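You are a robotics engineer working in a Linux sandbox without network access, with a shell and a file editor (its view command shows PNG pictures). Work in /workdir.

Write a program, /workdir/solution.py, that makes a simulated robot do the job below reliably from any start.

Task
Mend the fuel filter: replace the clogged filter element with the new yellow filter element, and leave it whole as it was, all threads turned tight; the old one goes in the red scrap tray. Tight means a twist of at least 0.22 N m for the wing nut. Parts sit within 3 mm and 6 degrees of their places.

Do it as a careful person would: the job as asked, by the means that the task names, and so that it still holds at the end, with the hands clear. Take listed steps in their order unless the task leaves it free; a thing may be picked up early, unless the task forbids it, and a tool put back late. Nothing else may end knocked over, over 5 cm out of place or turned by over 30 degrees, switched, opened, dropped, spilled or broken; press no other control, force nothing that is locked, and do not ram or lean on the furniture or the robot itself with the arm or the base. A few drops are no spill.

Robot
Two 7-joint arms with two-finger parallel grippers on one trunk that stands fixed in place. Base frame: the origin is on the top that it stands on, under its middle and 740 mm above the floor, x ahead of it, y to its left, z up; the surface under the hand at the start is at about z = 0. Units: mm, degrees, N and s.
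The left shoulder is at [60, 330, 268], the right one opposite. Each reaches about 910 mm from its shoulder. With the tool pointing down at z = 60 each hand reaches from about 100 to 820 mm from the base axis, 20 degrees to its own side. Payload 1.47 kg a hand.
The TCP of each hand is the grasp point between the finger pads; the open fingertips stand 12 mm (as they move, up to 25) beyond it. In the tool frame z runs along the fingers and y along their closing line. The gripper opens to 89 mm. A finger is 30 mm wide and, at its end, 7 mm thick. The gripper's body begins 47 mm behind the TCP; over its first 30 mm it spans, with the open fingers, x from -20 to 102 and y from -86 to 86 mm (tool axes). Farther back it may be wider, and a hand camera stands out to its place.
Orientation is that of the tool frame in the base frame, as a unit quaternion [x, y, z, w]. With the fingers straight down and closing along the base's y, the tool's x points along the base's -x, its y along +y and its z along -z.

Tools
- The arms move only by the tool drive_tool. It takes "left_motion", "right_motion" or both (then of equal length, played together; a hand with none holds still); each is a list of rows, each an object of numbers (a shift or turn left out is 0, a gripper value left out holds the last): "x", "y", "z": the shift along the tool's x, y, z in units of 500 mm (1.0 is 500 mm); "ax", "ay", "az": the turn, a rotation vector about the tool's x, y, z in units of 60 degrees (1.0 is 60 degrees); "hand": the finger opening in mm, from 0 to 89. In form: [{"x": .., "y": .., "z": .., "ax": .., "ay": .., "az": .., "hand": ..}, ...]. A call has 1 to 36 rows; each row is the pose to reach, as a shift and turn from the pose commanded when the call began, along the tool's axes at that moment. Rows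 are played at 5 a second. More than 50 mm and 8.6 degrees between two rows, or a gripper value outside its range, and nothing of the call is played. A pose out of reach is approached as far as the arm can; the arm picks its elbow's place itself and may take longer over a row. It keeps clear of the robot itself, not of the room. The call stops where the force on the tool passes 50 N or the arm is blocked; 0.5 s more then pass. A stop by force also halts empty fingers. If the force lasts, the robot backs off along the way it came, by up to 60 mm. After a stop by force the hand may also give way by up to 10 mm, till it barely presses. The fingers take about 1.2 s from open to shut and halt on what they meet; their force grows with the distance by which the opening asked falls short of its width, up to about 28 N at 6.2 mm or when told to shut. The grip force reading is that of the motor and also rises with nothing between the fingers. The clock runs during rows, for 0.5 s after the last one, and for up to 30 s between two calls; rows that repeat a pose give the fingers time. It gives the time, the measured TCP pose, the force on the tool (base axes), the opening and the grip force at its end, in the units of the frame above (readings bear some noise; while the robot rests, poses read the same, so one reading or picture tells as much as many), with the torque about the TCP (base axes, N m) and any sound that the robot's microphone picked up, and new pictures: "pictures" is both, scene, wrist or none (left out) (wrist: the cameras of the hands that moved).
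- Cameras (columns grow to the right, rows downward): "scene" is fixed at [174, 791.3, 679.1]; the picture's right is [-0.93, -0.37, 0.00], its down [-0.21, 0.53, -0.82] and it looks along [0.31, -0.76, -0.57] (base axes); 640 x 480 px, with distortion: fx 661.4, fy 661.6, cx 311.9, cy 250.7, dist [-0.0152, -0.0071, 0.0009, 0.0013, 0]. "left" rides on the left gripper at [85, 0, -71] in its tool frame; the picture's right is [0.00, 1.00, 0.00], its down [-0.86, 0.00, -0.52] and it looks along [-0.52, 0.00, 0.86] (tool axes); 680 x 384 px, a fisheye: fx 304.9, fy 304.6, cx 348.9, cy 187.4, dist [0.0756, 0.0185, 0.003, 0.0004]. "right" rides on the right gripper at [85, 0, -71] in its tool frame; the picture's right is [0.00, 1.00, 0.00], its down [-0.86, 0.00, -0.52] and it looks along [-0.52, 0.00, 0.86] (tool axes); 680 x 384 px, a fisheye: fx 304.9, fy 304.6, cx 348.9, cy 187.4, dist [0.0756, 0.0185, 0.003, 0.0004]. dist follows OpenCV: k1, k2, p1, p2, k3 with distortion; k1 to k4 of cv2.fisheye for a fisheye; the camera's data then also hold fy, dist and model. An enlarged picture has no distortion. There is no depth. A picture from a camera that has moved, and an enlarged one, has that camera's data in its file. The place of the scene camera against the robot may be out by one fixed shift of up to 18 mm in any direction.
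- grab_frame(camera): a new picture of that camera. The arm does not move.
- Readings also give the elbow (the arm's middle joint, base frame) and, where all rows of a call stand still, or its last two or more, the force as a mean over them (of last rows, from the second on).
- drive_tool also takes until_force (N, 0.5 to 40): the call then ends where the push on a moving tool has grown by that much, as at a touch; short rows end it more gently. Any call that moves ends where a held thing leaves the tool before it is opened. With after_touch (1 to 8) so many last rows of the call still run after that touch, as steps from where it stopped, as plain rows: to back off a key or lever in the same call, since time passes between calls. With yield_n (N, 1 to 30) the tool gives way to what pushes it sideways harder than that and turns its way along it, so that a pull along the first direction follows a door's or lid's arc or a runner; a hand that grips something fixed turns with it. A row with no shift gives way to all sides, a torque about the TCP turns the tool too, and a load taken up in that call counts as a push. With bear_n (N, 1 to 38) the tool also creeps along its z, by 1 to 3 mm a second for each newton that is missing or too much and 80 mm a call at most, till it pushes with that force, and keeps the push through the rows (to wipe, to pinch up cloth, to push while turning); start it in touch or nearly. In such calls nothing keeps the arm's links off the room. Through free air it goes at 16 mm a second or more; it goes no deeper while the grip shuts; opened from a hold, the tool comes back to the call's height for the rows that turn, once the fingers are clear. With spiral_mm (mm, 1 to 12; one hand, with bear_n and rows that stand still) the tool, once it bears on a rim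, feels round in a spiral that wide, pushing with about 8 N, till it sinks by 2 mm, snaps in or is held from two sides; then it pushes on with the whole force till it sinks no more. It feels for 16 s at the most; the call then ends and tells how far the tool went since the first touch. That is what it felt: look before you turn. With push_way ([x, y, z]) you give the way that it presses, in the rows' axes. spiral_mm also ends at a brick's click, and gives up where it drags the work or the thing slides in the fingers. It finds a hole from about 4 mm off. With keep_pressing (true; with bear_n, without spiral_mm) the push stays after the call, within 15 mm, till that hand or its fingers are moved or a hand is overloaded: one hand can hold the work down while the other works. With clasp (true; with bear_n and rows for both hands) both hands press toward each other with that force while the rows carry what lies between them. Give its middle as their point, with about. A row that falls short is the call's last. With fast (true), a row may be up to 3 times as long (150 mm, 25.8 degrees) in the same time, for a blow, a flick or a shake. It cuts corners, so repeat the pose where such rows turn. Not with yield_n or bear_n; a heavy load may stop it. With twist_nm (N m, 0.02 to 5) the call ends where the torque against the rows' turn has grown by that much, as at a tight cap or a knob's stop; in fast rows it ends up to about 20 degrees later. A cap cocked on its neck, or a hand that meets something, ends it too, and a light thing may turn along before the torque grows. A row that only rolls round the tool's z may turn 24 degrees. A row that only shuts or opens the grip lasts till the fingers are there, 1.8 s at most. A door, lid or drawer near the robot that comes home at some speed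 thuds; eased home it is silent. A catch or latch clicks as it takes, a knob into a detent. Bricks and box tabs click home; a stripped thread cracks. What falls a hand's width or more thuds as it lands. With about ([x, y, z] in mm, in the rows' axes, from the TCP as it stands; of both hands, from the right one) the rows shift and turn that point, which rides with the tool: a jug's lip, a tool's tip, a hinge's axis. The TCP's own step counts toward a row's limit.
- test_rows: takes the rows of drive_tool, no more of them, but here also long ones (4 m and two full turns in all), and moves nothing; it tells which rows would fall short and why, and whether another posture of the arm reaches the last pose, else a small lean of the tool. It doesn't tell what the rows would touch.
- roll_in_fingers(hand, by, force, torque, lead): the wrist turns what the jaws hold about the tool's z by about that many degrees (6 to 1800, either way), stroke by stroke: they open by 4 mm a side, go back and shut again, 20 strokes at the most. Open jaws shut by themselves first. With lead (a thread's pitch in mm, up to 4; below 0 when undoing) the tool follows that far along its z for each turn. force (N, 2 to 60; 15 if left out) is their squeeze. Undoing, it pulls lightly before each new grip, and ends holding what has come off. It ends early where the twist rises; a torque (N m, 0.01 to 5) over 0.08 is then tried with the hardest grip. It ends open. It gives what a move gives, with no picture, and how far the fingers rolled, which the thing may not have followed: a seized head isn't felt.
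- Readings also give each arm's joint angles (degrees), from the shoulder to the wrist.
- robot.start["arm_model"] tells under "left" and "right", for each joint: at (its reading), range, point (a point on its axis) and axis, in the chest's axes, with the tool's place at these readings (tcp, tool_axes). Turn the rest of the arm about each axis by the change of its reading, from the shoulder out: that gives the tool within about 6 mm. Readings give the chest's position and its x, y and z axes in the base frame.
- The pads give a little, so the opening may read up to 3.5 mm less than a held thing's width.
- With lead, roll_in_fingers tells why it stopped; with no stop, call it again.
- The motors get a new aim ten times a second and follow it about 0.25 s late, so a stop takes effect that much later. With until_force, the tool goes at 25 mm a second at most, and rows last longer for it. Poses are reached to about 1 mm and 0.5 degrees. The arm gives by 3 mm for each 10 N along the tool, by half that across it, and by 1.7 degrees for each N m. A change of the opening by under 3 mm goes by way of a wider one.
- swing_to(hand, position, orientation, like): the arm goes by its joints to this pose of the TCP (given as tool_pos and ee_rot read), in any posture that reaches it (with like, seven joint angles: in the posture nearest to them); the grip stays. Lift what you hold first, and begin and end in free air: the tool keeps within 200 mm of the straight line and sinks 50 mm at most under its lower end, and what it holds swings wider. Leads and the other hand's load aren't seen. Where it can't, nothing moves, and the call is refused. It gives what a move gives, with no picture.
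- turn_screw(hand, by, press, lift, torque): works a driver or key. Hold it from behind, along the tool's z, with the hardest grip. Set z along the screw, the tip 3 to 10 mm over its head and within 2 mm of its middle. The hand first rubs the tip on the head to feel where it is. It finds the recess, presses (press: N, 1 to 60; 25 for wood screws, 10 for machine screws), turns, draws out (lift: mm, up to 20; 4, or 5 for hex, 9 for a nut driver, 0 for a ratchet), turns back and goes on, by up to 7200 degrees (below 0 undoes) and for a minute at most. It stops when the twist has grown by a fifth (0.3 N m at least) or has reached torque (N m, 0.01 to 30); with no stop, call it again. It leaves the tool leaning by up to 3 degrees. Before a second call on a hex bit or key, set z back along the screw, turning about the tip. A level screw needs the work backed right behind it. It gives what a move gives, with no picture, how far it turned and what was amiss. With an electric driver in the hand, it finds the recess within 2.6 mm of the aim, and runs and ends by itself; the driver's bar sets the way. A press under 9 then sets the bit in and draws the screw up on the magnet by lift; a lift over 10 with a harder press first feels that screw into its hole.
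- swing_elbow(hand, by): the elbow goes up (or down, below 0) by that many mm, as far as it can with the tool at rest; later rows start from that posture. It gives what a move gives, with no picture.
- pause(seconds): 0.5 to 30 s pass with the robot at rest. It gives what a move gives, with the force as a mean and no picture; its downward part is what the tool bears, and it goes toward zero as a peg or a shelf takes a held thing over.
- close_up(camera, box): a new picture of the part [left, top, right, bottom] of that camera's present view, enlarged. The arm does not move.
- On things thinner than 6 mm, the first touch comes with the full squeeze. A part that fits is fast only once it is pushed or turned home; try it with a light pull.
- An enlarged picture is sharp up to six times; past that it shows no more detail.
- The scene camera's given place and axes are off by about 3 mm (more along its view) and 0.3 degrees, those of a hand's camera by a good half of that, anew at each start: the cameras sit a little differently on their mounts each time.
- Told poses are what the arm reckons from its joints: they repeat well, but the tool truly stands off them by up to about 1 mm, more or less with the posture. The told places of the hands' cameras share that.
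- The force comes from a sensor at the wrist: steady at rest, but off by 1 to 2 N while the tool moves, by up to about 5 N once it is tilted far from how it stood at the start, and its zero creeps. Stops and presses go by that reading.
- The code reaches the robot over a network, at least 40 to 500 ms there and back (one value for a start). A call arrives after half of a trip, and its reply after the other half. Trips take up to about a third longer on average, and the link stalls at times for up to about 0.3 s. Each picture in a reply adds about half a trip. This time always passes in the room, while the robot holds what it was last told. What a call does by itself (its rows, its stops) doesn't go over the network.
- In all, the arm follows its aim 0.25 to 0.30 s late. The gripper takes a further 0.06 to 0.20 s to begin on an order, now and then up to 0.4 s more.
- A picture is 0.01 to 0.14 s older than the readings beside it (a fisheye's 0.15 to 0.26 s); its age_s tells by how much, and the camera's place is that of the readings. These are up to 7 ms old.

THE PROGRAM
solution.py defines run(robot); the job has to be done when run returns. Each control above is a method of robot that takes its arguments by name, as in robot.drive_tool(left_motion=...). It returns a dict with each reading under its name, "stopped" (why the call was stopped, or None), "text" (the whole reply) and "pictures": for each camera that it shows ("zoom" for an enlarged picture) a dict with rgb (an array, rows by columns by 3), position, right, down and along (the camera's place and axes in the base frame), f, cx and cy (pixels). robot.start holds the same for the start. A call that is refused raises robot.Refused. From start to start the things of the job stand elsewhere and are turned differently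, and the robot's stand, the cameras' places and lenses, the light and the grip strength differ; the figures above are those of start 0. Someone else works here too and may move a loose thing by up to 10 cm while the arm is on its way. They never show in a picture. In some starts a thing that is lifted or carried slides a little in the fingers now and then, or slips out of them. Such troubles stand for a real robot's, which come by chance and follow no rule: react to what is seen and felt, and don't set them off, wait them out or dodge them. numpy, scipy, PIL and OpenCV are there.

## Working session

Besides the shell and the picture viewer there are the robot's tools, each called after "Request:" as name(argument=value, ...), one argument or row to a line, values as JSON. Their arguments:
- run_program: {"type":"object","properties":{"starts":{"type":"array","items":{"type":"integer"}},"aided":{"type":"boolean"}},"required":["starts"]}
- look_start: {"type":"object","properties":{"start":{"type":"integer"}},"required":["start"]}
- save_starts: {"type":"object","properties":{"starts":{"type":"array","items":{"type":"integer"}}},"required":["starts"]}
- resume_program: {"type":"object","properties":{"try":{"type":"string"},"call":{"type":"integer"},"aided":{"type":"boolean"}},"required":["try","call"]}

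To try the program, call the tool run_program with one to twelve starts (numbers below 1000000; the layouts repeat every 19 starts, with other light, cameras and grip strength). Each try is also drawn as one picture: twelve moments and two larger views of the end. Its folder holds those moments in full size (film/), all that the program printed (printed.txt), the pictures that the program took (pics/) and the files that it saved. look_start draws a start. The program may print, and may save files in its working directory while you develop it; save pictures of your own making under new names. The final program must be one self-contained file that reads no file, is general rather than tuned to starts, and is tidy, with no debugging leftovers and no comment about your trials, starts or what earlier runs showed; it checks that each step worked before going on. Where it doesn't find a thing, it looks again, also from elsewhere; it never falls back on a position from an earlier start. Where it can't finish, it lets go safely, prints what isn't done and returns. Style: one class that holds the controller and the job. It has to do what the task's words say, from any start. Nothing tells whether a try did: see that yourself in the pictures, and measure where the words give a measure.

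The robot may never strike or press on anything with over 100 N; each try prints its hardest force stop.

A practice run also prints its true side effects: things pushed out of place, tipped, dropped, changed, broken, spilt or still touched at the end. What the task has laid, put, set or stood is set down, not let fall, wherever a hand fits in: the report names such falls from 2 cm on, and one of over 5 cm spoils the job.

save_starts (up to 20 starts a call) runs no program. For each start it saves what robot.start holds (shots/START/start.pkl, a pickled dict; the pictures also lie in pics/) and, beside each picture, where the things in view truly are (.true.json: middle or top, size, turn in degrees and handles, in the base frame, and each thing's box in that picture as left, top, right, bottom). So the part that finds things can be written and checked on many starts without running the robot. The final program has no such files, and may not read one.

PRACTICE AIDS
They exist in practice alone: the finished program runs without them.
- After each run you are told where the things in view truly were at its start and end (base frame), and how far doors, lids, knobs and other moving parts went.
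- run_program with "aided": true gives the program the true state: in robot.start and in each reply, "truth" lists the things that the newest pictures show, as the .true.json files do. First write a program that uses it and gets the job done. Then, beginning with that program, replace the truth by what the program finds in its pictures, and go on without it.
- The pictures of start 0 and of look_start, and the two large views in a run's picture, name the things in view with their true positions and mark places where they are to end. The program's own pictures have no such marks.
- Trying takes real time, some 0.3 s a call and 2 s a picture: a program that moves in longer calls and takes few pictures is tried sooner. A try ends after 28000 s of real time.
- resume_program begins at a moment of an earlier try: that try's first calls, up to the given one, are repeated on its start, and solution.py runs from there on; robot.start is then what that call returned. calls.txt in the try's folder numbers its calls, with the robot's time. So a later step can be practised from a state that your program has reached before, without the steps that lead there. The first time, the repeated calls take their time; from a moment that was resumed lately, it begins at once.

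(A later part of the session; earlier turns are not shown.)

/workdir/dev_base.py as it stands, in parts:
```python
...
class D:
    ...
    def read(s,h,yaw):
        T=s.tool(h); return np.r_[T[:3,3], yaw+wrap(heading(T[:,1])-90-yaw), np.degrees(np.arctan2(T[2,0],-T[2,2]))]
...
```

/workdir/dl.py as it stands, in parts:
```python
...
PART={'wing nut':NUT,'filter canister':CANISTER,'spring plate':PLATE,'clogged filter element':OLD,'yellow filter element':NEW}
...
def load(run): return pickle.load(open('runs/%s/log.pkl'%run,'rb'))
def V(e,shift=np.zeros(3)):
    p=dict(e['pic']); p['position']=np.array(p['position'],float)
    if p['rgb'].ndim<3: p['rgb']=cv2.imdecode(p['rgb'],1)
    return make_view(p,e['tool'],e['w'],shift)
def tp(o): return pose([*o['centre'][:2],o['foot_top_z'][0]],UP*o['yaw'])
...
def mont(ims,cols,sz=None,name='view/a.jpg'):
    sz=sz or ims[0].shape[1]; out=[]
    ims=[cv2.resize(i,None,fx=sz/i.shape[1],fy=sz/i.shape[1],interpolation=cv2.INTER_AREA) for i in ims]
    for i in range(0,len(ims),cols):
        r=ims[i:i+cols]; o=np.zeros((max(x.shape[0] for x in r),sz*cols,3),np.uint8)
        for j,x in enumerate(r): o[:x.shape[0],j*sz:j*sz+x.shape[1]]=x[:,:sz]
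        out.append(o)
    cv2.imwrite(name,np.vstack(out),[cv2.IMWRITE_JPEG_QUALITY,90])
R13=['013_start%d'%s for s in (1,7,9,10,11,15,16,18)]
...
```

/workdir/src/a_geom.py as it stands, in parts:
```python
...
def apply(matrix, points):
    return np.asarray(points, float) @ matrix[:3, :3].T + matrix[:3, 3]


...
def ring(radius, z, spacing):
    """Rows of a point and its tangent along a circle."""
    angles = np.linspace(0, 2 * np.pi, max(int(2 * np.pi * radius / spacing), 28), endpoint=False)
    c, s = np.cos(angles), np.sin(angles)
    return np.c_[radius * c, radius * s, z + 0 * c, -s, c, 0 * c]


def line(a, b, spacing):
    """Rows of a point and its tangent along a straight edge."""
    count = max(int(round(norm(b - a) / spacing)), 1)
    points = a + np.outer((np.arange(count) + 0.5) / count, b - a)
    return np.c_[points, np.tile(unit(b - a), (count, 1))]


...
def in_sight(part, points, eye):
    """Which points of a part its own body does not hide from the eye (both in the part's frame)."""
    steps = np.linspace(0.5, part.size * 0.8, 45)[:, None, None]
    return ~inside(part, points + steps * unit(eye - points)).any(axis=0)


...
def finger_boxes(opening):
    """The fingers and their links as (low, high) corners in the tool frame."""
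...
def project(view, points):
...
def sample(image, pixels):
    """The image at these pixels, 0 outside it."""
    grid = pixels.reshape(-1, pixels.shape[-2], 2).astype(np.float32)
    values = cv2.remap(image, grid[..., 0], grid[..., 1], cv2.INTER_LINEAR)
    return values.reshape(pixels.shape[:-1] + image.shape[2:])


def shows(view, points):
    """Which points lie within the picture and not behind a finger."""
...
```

Request:
run_program(
  starts=[0,4],
  aided=true,
)

```text
start 0: the program ran to its end; ended at 451 s after 151 calls; force stops 0; side effects: filter element old is still touched; picture: runs/014_start0/film.png
truly, at the start (base frame, mm): yellow filter element middle [472.0, 209.0, 36.0], turned 177.0 degrees; filter canister middle [305.0, 180.0, 108.0], turned -90.0 degrees; wing nut middle [305.0, 180.0, 177.0], turned -90.0 degrees; red scrap tray top [305.0, -105.0, 4.0], turned -90.0 degrees; scrap tray middle [305.0, -105.0, 18.0], turned -90.0 degrees
truly, at the end (base frame, mm): yellow filter element middle [472.0, 209.0, 36.0], turned 177.0 degrees; spring plate middle [286.0, 40.0, 9.0], turned -104.0 degrees; filter canister middle [415.0, 51.0, 58.0], turned -90.0 degrees; wing nut middle [177.0, 111.0, 11.0], turned 0.0 degrees; clogged filter element middle [305.0, 181.0, 94.0], turned -92.0 degrees; red scrap tray top [305.0, -105.0, 4.0], turned -90.0 degrees; scrap tray middle [305.0, -105.0, 18.0], turned -90.0 degrees; leaflet middle [654.0, 190.0, 133.0], turned -90.0 degrees
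eld from two sides; the commanded pose is now the measured one [305.0, 180.0, 108.0] [50.0, 166.0] 0
(0, 3.5) stop [ 0.2  3.7 28.5] [-0.5, -0.9, -3.3] 
    spiral [-0.8  0.3 -0.5] [-0.4, -0.6, -1.9] 5 the right tool went since the first touch: [-1.1, -3.3, -29.2] | stopped in row 2 (right hand): it sank and bears again, or is held from two sides; the commanded pose is now the measured one [304.0, 180.0, 108.0] [50.0, 166.0] 0
== spring plate
(1, 0) stop [1.1 0.4 0.6] [-0.5, -0.2, 0.3] 
(0, 1.5) stop [-0.1  0.7  0.4] [-0.6, -0.9, 0.5] 
(-2, 0) stop [-1.1  0.2  0.3] [0.4, -0.9, 0.9] 
(2, -2) stop [ 1.1 -1.4 47.3] [-1.1, 0.3, 0.3] 
    spiral [ 0.3 -1.  -0.3] [-0.6, 1.4, 0.8] 12 the right tool went since the first touch: [-0.3, -0.9, -0.5] | stopped in row 2 (right hand): it sank and bears again, or is held from two sides; the commanded pose is now the measured one [305.0, 179.0, 139.0] [130.0, 148.0] 1
(0, 3.5) stop [-0.5  3.6 47.4] [-0.5, -0.2, 0.2] 
    spiral [-0.5  0.6 -1. ] [-0.2, -0.4, 0.8] 8 the right tool went since the first touch: [-0.2, -3.6, -48.1] | stopped in row 2 (right hand): it sank and bears again, or is held from two sides; the commanded pose is now the measured one [305.0, 181.0, 139.0] [130.0, 147.0] 0
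== clogged filter element
[1.6 0. ] stop [ 1.5  0.3 -0.4] [-0.4, -0.2, 0.2] 
[0.  2.4] stop [ 0.3  1.8 65.2] [-0.3, -1.5, 0.5] 
    spiral [ 0.3  0.9 -1. ] [-0.1, -2.0, 0.0] 14 the right tool went since the first touch: [-0.2, -0.1, -0.6] | stopped in row 2 (right hand): it sank and bears again, or is held from two sides; the commanded pose is now the measured one [305.0, 181.0, 94.0] [58.0, 130.0] 0
[-3.2  0. ] stop [-1.  -0.3 27.4] [2.2, 0.9, -1.5] 
    spiral [-0.1 -0.2 -1.5] [-1.2, -3.7, 8.5] 21 the right tool went since the first touch: [0.2, -0.1, -1.0] [304.0, 180.0, 94.0] [58.0, 131.0] 0
[ 3.2 -3.2] stop [ 2.9 -2.4 64.6] [-0.5, 0.6, -0.2] 
    spiral [ 0.5 -1.  -1.6] [-0.4, 0.7, 0.0] 13 the right tool went since the first touch: [-0.2, -0.2, -0.2] | stopped in row 2 (right hand): it sank and bears again, or is held from two sides; the commanded pose is now the measured one [305.0, 179.0, 94.0] [58.0, 131.0] 1
[0.  5.6] stop [ 0.2  5.1 67. ] [0.1, -1.7, -0.8] 
    spiral [ 0.2  0.6 -1.5] [-0.6, -1.8, 0.9] 7 the right tool went since the first touch: [-0.4, -4.8, -68.0] | stopped in row 2 (right hand): it sank and bears again, or is held from two sides; the commanded pose is now the measured one [305.0, 181.0, 94.0] [58.0, 131.0] 0

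start 4: the program ran to its end; ended at 413 s after 152 calls; force stops 0; side effects: filter element old is still touched; picture: runs/014_start4/film.png
truly, at the start (base frame, mm): yellow filter element middle [299.0, 242.0, 36.0], turned 143.0 degrees; filter canister middle [305.0, 80.0, 108.0], turned -90.0 degrees; wing nut middle [305.0, 80.0, 177.0], turned -90.0 degrees; red scrap tray top [305.0, -205.0, 4.0], turned -90.0 degrees; scrap tray middle [305.0, -205.0, 18.0], turned -90.0 degrees; leaflet middle [540.0, 326.0, 133.0], turned -87.0 degrees
truly, at the end (base frame, mm): yellow filter element middle [299.0, 242.0, 36.0], turned 143.0 degrees; spring plate middle [285.0, -60.0, 9.0], turned -89.0 degrees; filter canister middle [415.0, -50.0, 58.0], turned -91.0 degrees; wing nut middle [177.0, 11.0, 11.0], turned -4.0 degrees; clogged filter element middle [304.0, 80.0, 116.0], turned -89.0 degrees; red scrap tray top [305.0, -205.0, 4.0], turned -90.0 degrees; scrap tray middle [305.0, -205.0, 18.0], turned -90.0 degrees; leaflet middle [540.0, 326.0, 133.0], turned -87.0 degrees
1] [0.6, -1.1, -2.5] 
    spiral [ 0.2  0.5 -0.7] [0.6, -0.7, -1.9] 4 the right tool went since the first touch: [-0.4, -3.1, -29.0] | stopped in row 2 (right hand): it sank and bears again, or is held from two sides; the commanded pose is now the measured one [305.0, 81.0, 108.0] [50.0, 166.0] 0
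== spring plate
(1, 0) stop [1.3 0.8 0. ] [0.6, -0.5, 0.9] 
(0, 1.5) stop [ 0.3  1.  45.9] [0.3, -0.5, -0.2] 
    spiral [-0.7 -0.3 -0.1] [1.0, -0.3, 0.7] 9 the right tool went since the first touch: [-1.0, -1.3, -0.3] | stopped in row 2 (right hand): it sank and bears again, or is held from two sides; the commanded pose is now the measured one [304.0, 80.0, 139.0] [130.0, 147.0] 0
(-2, 0) stop [-1.  -0.1 46.4] [1.0, 0.3, 1.0] 
    spiral [ 0.5  1.  -0.4] [0.4, -0.4, 0.3] 5 the right tool went since the first touch: [1.1, 0.8, -46.0] | stopped in row 2 (right hand): it sank and bears again, or is held from two sides; the commanded pose is now the measured one [305.0, 81.0, 139.0] [130.0, 147.0] 0
(2, -2) stop [ 1.  -1.  -0.5] [-1.1, 1.5, 1.0] 
(0, 3.5) stop [ 0.6  3.1 47. ] [0.3, -1.3, 0.4] 
    spiral [-0.3  0.3 -0.6] [0.6, -1.2, 1.0] 6 the right tool went since the first touch: [-1.1, -2.4, -47.3] | stopped in row 2 (right hand): it sank and bears again, or is held from two sides; the commanded pose is now the measured one [304.0, 80.0, 139.0] [130.0, 147.0] 0
== clogged filter element
[1.6 0. ] stop [1.2 0.5 0.2] [0.1, -1.3, 0.7] 
[0.  2.4] stop [ 0.6  0.8 65. ] [0.9, -1.7, -0.9] 
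    spiral [ 0.1 -1.   0.2] [0.6, -0.3, -0.4] 10 the right tool went since the first touch: [-0.4, -2.0, 0.0] | stopped in row 2 (right hand): it sank and bears again, or is held from two sides; the commanded pose is now the measured one [304.0, 80.0, 94.0] [58.0, 131.0] 1
[-3.2  0. ] stop [-1.7 -0.1 33.4] [3.2, -0.3, -1.3] 
    spiral [ 0.2  0.8 -0.5] [0.1, -2.1, 1.4] 12 the right tool went since the first touch: [0.4, 0.9, -0.8] | stopped in row 2 (right hand): it sank and bears again, or is held from two sides; the commanded pose is now the measured one [305.0, 81.0, 94.0] [58.0, 130.0] 0
[ 3.2 -3.2] stop [ 1.4 -0.9 21. ] [0.2, 2.1, -1.5] 
    spiral [-0.1  0.7 -1.6] [0.3, -3.8, 8.9] 20 the right tool went since the first touch: [-1.1, 1.0, -1.6] [304.0, 80.0, 94.0] [58.0, 130.0] 0
[0.  5.6] stop [ -0.6   5.1 100.2] [0.4, -2.2, -0.9] 
    spiral [-0.5 -0.7 20.3] [0.9, -0.4, -1.0] 11 the right tool went since the first touch: [-0.2, -6.0, -46.5] [304.0, 80.0, 116.0] [79.0, 153.0] 2
```

```bash
cd /workdir && for s in 0 4; do sed -e 's/the right tool went since the first touch/went/; s/stopped in row 2 (right hand): it sank and bears again, or is held from two sides; the commanded pose is now the measured one/SANK/' runs/014_start$s/printed.txt | head -22 | cut -c1-200; done; python3 - <<'E'
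exec(open('dl.py').read())
ims=[]
for r in('014_start0','014_start4'):
  for e in load(r):
    if e['tag']=='hand':
        v=V(e); im=v.rgb[:,:,::-1].copy()
        for lo,hi in list(finger_boxes(89))+[([-20,-45,-77],[102,45,-47]),([-75,-45,-150],[60,45,-95])]:
            C=np.array(list(itertools.product(*zip(lo,hi)))); u=project(v,apply(e['tool'],C))
            for i in range(8):
                for j in range(i):
                    if (C[i]!=C[j]).sum()==1: cv2.line(im,tuple(u[i].astype(int)),tuple(u[j].astype(int)),(0,0,255),1)
        ims.append(im)
print(len(ims)); mont(ims,3,640)
E
```

```text
pull 10 [ 3.047e+02  1.800e+02  1.994e+02 -1.000e-01 -2.000e-01] F [-1.3, -1.0, -0.5] T [0.0, 0.0, 0.02] w 18.7 stopped in row 4 (right hand): the force on the tool changed by as much as was asked; th
strokes 12
== wing nut
(1, 0) stop [1.2 0.2 1.9] [-1.5, -0.4, -0.2] 
    spiral [-0.7  0.2 -1.6] [-1.2, -0.3, 0.5] 5 went: [-1.6, -0.4, -3.6] | SANK [305.0, 180.0, 185.0] [174.0, 196.0] 0
(0, 1.5) stop [-0.2  1.4  3.5] [-0.4, -0.8, 0.4] 
    spiral [-1.1 -0.4 -0.2] [-0.4, -0.4, 0.7] 7 went: [-0.9, -1.6, -3.8] | SANK [305.0, 180.0, 185.0] [174.0, 196.0] 0
(-2, 0) stop [-1.6  0.   1.2] [0.0, -0.2, 0.4] 
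(2, -2) stop [ 1.5 -1.6  6.3] [-0.2, -0.2, 0.0] 
    spiral [-1.  -0.4  1. ] [-0.2, 0.6, 0.3] 6 went: [-2.4, 0.6, -5.2] | SANK [305.0, 180.0, 185.0] [174.0, 196.0] 0
(0, 3.5) stop [0.5 4.1 5.7] [-0.5, -0.4, 0.7] 
    spiral [-1.3 -0.1  0.7] [-0.2, -0.5, 0.8] 9 went: [-1.6, -4.1, -5.2] | SANK [305.0, 180.0, 185.0] [174.0, 196.0] 0
== filter canister
(1, 0) stop [ 0.9 -0.5  0.2] [-0.7, -0.1, -2.7] 
(0, 1.5) stop [ 0.1  1.2 26.7] [-0.1, -0.6, -3.1] 
    spiral [-0.2  0.3  0. ] [-0.3, -0.6, -2.2] 4 went: [-0.3, -1.2, -27.0] | SANK [305.0, 180.0, 108.0] [50.0, 166.0] 0
(-2, 0) stop [-2.   1.  26.9] [0.1, -0.4, -3.0] 
    spiral [-1.9 -0.6  5.8] [0.8, 1.3, -1.9] 8 went: [-0.5, -1.0, -0.2] | SANK [303.0, 180.0, 114.0] [54.0, 174.0] 2
(2, -2) stop [ 2.3 -2.1 29.3] [0.0, -0.5, -2.7] 
    spiral [-0.3 -0.3 -0.5] [0.1, -0.3, -1.9] 6 went: [-3.0, 0.9, -29.7] | SANK [305.0, 180.0, 108.0] [50.0, 166.0] 0
(0, 3.5) stop [ 0.2  3.7 28.5] [-0.5, -0.9, -3.3] 
    spiral [-0.8  0.3 -0.5] [-0.4, -0.6, -1.9] 5 went: [-1.1, -3.3, -29.2] | SANK [304.0, 180.0, 108.0] [50.0, 166.0] 0
pull 10 [ 3.053e+02  7.990e+01  1.993e+02 -1.000e-01 -1.000e-01] F [0.5, 0.2, 0.4] T [-0.07, 0.08, 0.02] w 18.7 stopped in row 3 (right hand): the force on the tool changed by as much as was asked; th
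strokes 12
== wing nut
(1, 0) stop [ 0.9 -0.1 -1. ] [0.8, 0.0, 0.9] 
(0, 1.5) stop [0.2 1.1 4.4] [0.5, -0.6, 0.4] 
    spiral [-0.4  0.   1. ] [0.8, -0.1, 1.0] 7 went: [-0.1, -1.2, -3.2] | SANK [305.0, 80.0, 185.0] [174.0, 196.0] 0
(-2, 0) stop [-0.4 -0.2  1.8] [2.8, 1.1, 0.8] 
    spiral [-0.1  0.2  1. ] [1.2, -0.8, 1.2] 6 went: [0.1, 0.3, -0.7] | SANK [305.0, 80.0, 185.0] [174.0, 196.0] 0
(2, -2) stop [ 1.9 -1.5  7.3] [0.5, -0.3, -0.2] 
    spiral [ 0.  -0.2  1.7] [1.0, 0.1, 0.7] 8 went: [-1.5, 0.3, -3.1] | SANK [305.0, 80.0, 185.0] [174.0, 196.0] 0
(0, 3.5) stop [-0.1  3.6  7.1] [0.2, -0.1, 0.7] 
    spiral [-0.5  0.3  1.9] [0.6, -1.0, 0.7] 9 went: [-0.9, -3.7, -5.2] | SANK [305.0, 80.0, 185.0] [174.0, 196.0] 0
== filter canister
(1, 0) stop [1.3 0.1 0.6] [0.5, -0.4, -2.4] 
(0, 1.5) stop [ 0.   1.2 27.9] [0.6, -0.3, -3.3] 
    spiral [ 1.2 -0.3 -0.2] [0.5, 0.2, -1.5] 10 went: [0.7, -1.3, -5.5] | SANK [306.0, 80.0, 108.0] [50.0, 166.0] 0
(-2, 0) stop [-1.1  0.9 27.3] [1.2, -1.2, -2.3] 
    spiral [-1.1  0.3  5.3] [0.5, -0.3, -2.0] 3 went: [-1.3, -0.7, -20.7] | SANK [302.0, 80.0, 114.0] [54.0, 174.0] 3
(2, -2) stop [ 1.4 -2.1 28.4] [-0.1, 0.4, -2.8] 
    spiral [ 1.1  0.1 -0.4] [0.4, -0.7, -2.0] 4 went: [0.0, 0.8, -27.1] | SANK [306.0, 80.0, 108.0] [50.0, 166.0] 0
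(0, 3.5) stop [ 0.5  3.4 28.1] [0.6, -1.1, -2.5] 
    spiral [ 0.2  0.5 -0.7] [0.6, -0.7, -1.9] 4 went: [-0.4, -3.1, -29.0] | SANK [305.0, 81.0, 108.0] [50.0, 166.0] 0
6
```

View /workdir/view/a.jpg

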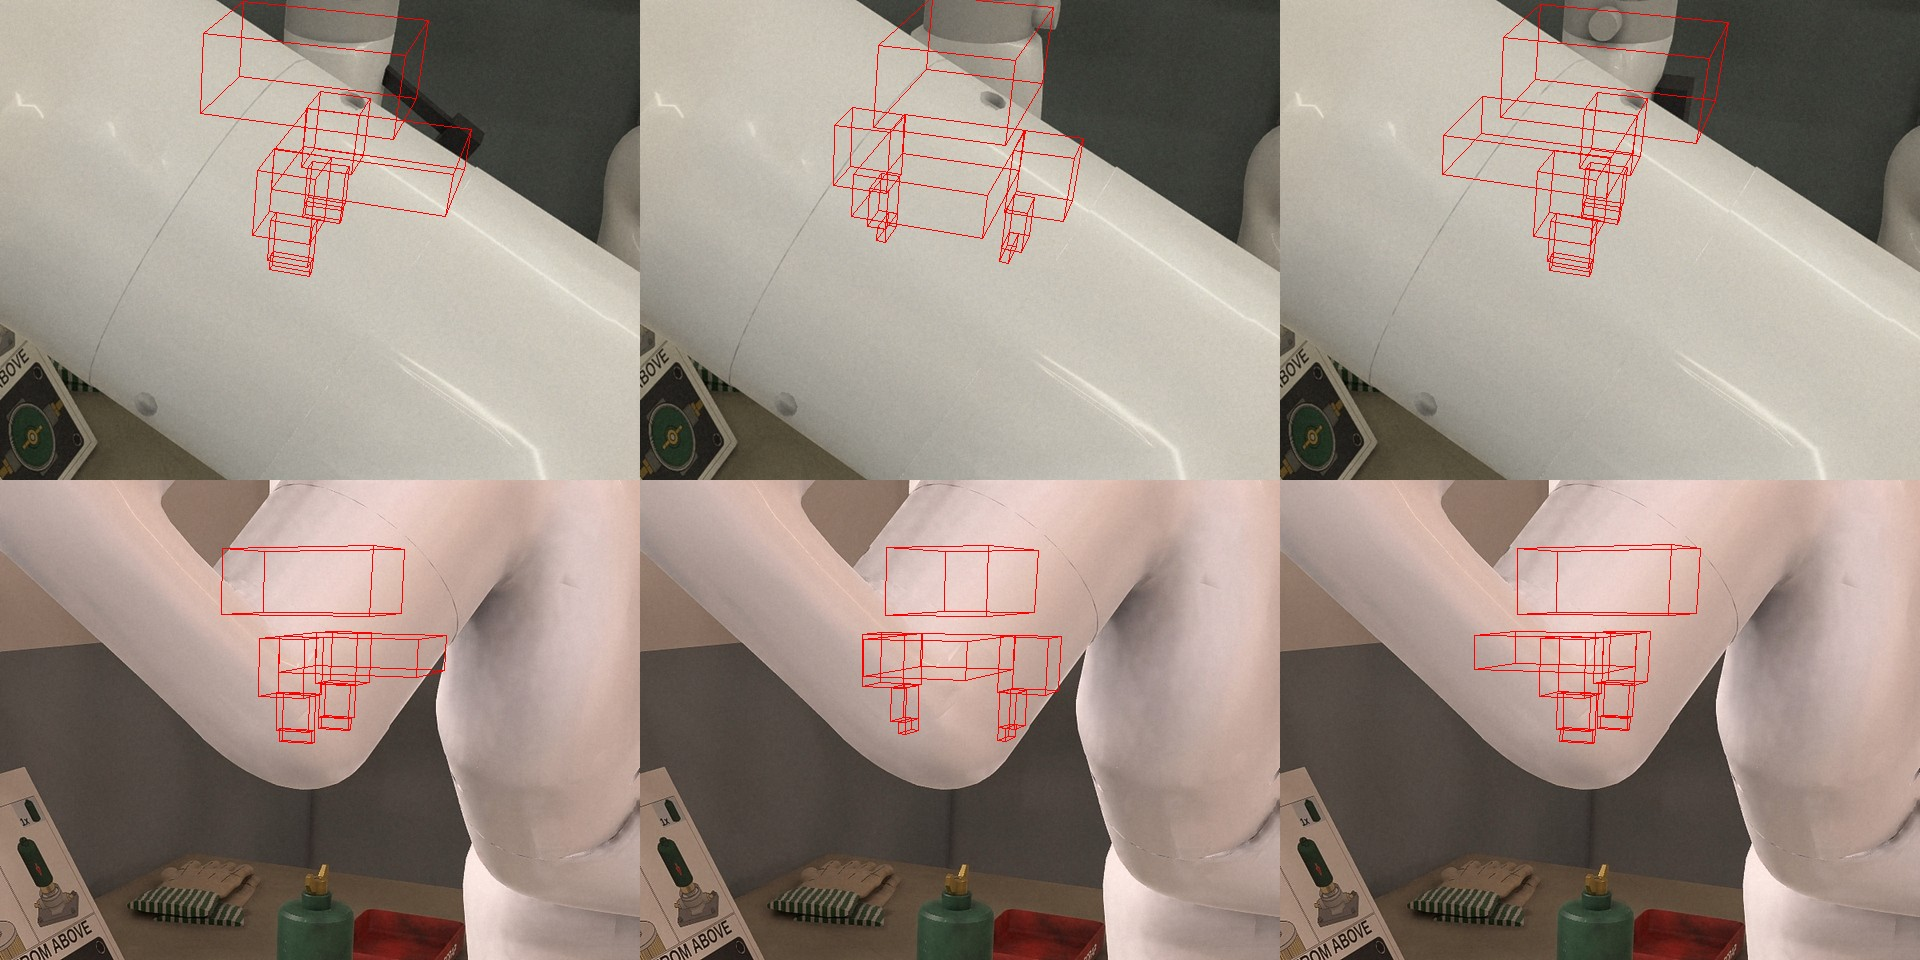

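```bash
cd /workdir && cat > t3.py <<'E'
exec(open('dl.py').read())
import matplotlib; matplotlib.use('Agg'); import matplotlib.pyplot as plt
fig,ax=plt.subplots(2,4,figsize=(20,10))
for r,a in zip(R13,ax.ravel()):
    L=load(r); ref={}
    g=np.mgrid[130:420:10,-350:500:10].reshape(2,-1).T; g=np.c_[g,0*g[:,0]]
    pts={}
    for e in L:
        v=V(e); h=e['hand']
        if e['tag']=='survey' and h not in ref:
            ref[h]=np.median(sample(v.rgb,project(v,g[shows(v,g)])),axis=0); print(r,h,ref[h],end=' ')
        if h!='right' or h not in ref: continue
        def add(n,P):
            P=P[shows(v,P)]
            if len(P): pts.setdefault(n,[]).append(np.log(sample(v.rgb,project(v,P))+6.)-np.log(ref[h]+6))
        if e['tag'].split()[0] in('survey','search'): add('table',g[::6])
        for n,o in e['truth'].items():
            if n in PART and o['tilt']<2 and (n in e['tag'] or e['tag']=='survey'):
                R={'wing nut':[(7,12.2)],'filter canister':[(25,101),(36,50)],'spring plate':[(16,2.5)]}.get(n,[(27.9,30),(27.9,55),(20,72)][:3 if 'clog' in n else 2])
                P=np.vstack([ring(a_,b_,8)[:,:3] for a_,b_ in R]); T=tp(o); P=P[in_sight(PART[n],P,apply(inv(T),v.eye))]; add(n,apply(T,P))
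    print()
    for n,c in zip(('table','wing nut','spring plate','yellow filter element','filter canister','clogged filter element'),('c','orange','m','y','g','k')):
        if n in pts:
            l=np.vstack(pts[n]); a.plot(l[:,0]-l[:,1],(l[:,0]+l[:,1])/2-l[:,2],'.',color=c,ms=2); print('   ',n[:10],np.quantile(l.mean(1),[.1,.5,.9]).round(1),end='')
    print(); a.set_xlim(-1,1); a.set_ylim(-0.8,1.5); a.grid()
plt.tight_layout(); plt.savefig('view/a.jpg',dpi=80)
E
python3 t3.py
```

```text
Traceback (most recent call last):
  File "/workdir/t3.py", line 2, in <module>
    import matplotlib; matplotlib.use('Agg'); import matplotlib.pyplot as plt
    ^^^^^^^^^^^^^^^^^
ModuleNotFoundError: No module named 'matplotlib'
```

View /workdir/view/a.jpg

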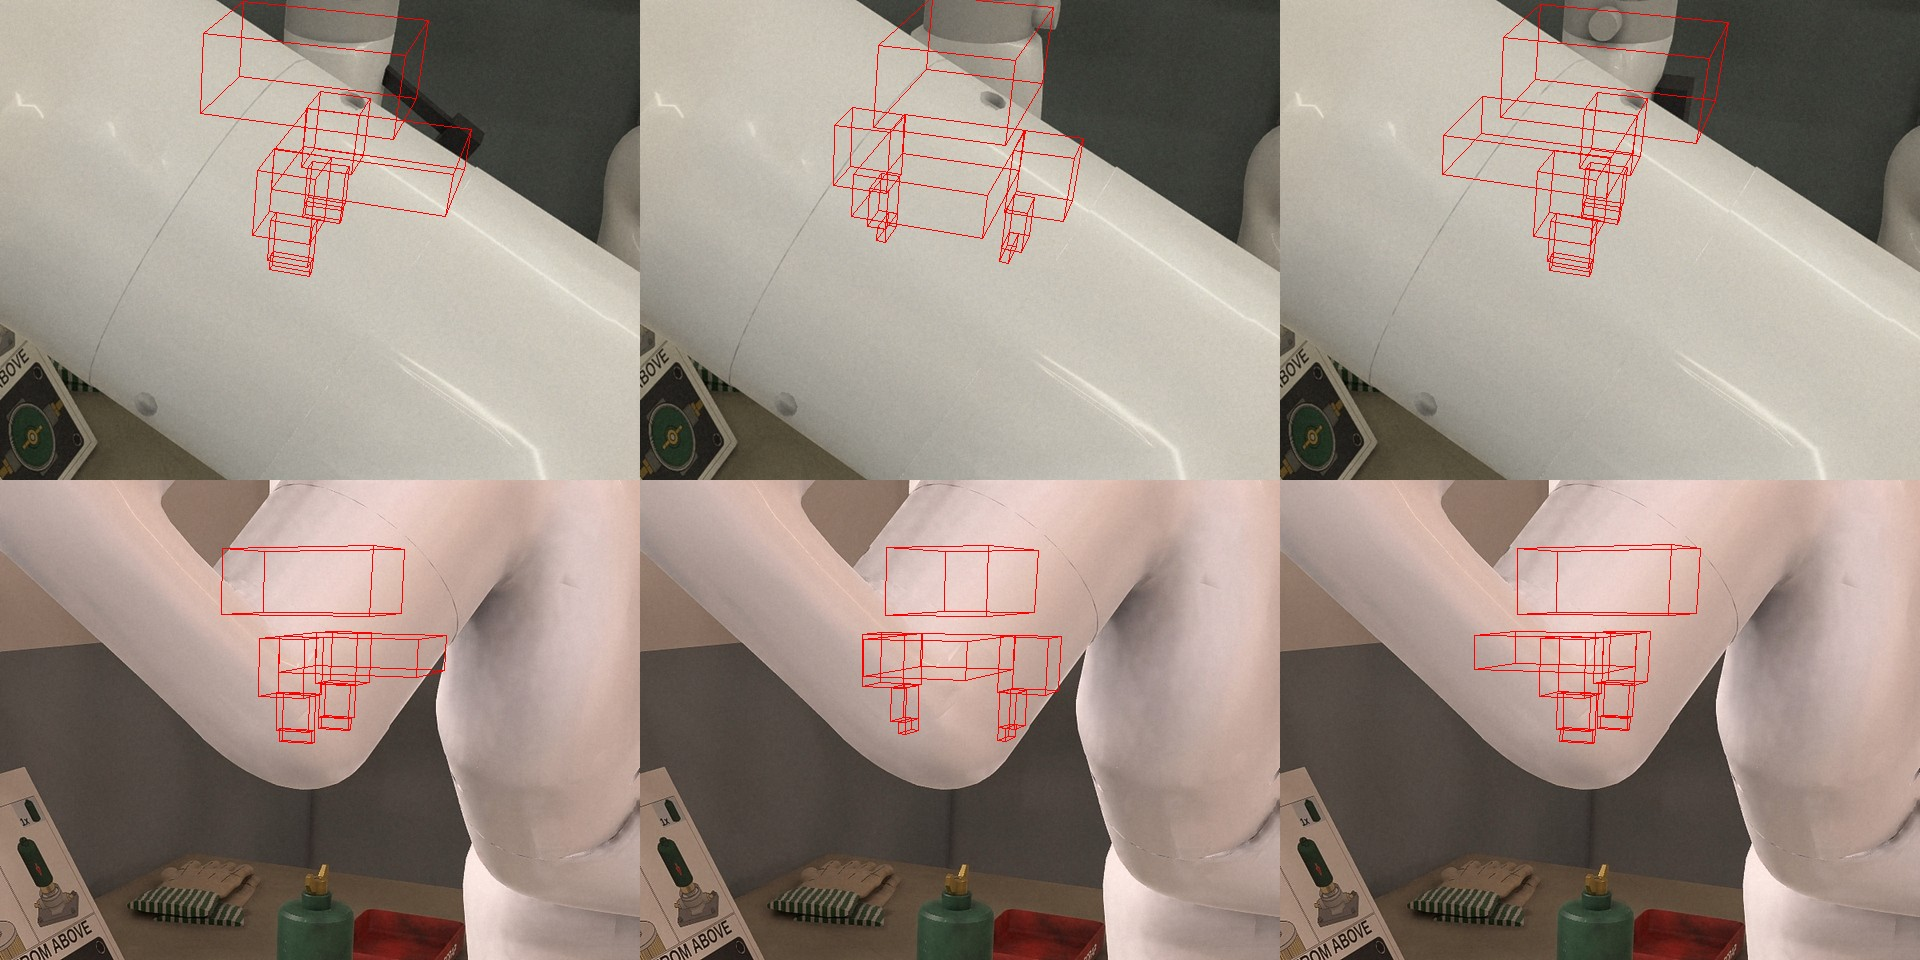

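```bash
cd /workdir && python3 - <<'E'
s=open('t3.py').read()
s=s.replace("import matplotlib; matplotlib.use('Agg'); import matplotlib.pyplot as plt\nfig,ax=plt.subplots(2,4,figsize=(20,10))","ax=[np.full((345,300,3),255,np.uint8) for _ in range(8)]")
s=s.replace("ax.ravel()","ax").replace("('c','orange','m','y','g','k')","((255,200,0),(0,120,255),(255,0,255),(0,220,220),(0,160,0),(0,0,0))")
s=s.replace("a.plot(l[:,0]-l[:,1],(l[:,0]+l[:,1])/2-l[:,2],'.',color=c,ms=2)","[cv2.circle(a,(int(150+150*(q[0]-q[1])),int(225-150*((q[0]+q[1])/2-q[2]))),1,c,-1) for q in l]")
s=s.replace("a.set_xlim(-1,1); a.set_ylim(-0.8,1.5); a.grid()","a[::75]=128; a[:,::75]=128").replace("plt.tight_layout(); plt.savefig('view/a.jpg',dpi=80)","mont(ax,4)")
open('t3.py','w').write(s)
E
rm view/a.jpg; python3 t3.py
```

```text
013_start1 left [104.  84.  64.] 013_start1 right [103.  87.  68.] 
    table [-0.6 -0.   0.6]    wing nut [-0.2  0.2  0.6]    spring pla [0.1 0.2 0.7]    yellow fil [-1.3 -0.2  0.2]    filter can [-0.6 -0.3  0.3]    clogged fi [-1.2 -0.4  0.4]
013_start7 left [83. 74. 58.] 013_start7 right [100.  94.  79.] 
    table [-0.8  0.   0.5]    wing nut [0.1 0.2 0.3]    spring pla [0.1 0.7 1. ]    yellow fil [-1.4 -1.2  0.1]    filter can [-0.5 -0.   0.3]    clogged fi [-1.3 -0.1  0.6]
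013_start9 left [89. 75. 57.] 013_start9 right [118.  99.  76.] 
    table [-0.7 -0.   0.2]    wing nut [-0.3 -0.   0.5]    spring pla [-0.1  0.   0.2]    yellow fil [-1.2 -0.7  0. ]    filter can [-0.6 -0.3 -0. ]    clogged fi [-1.2 -0.5  0.3]
013_start10 left [80. 75. 64.] 013_start10 right [99. 88. 75.] 
    table [-0.8  0.   0.5]    wing nut [0.2 0.4 0.6]    spring pla [-0.1  0.1  0.5]    yellow fil [-1.8 -1.1  0.3]    filter can [-0.6 -0.2  0.3]    clogged fi [-1.3 -0.4  0.2]
013_start11 left [127. 119.  99.] 013_start11 right [161. 147. 123.] 
    table [-0.9 -0.   0.2]    wing nut [-0.3 -0.1  0.3]    spring pla [-0.6 -0.5 -0.4]    yellow fil [-1.7 -1.4 -0.1]    filter can [-0.8 -0.5 -0.2]    clogged fi [-0.7 -0.6 -0.4]
013_start15 left [104.  96.  78.] 013_start15 right [135. 123. 101.] 
    table [-0.8 -0.   0.3]    wing nut [-0.6 -0.1  0.3]    spring pla [-0.2  0.   0.5]    yellow fil [-1.6 -0.8  0.1]    filter can [-0.7 -0.3  0.1]    clogged fi [-1.6 -0.5  0.1]
013_start16 left [76. 68. 55.] 013_start16 right [99. 89. 73.] 
    table [-0.8  0.1  0.5]    wing nut [-0.5  0.   0.5]    spring pla [-0.3  0.1  0.7]    yellow fil [-1.2 -0.4  0.1]    filter can [-0.5 -0.1  0.2]    clogged fi [-1.4 -0.   0.7]
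013_start18 left [87. 78. 58.] 013_start18 right [103.  94.  74.] 
    table [-0.7  0.   0.4]    wing nut [-0.3  0.1  0.4]    spring pla [-0.3  0.2  0.6]    yellow fil [-1.4 -0.6  0.4]    filter can [-0.7 -0.3  0. ]    clogged fi [-1.5 -0.5  0. ]
```

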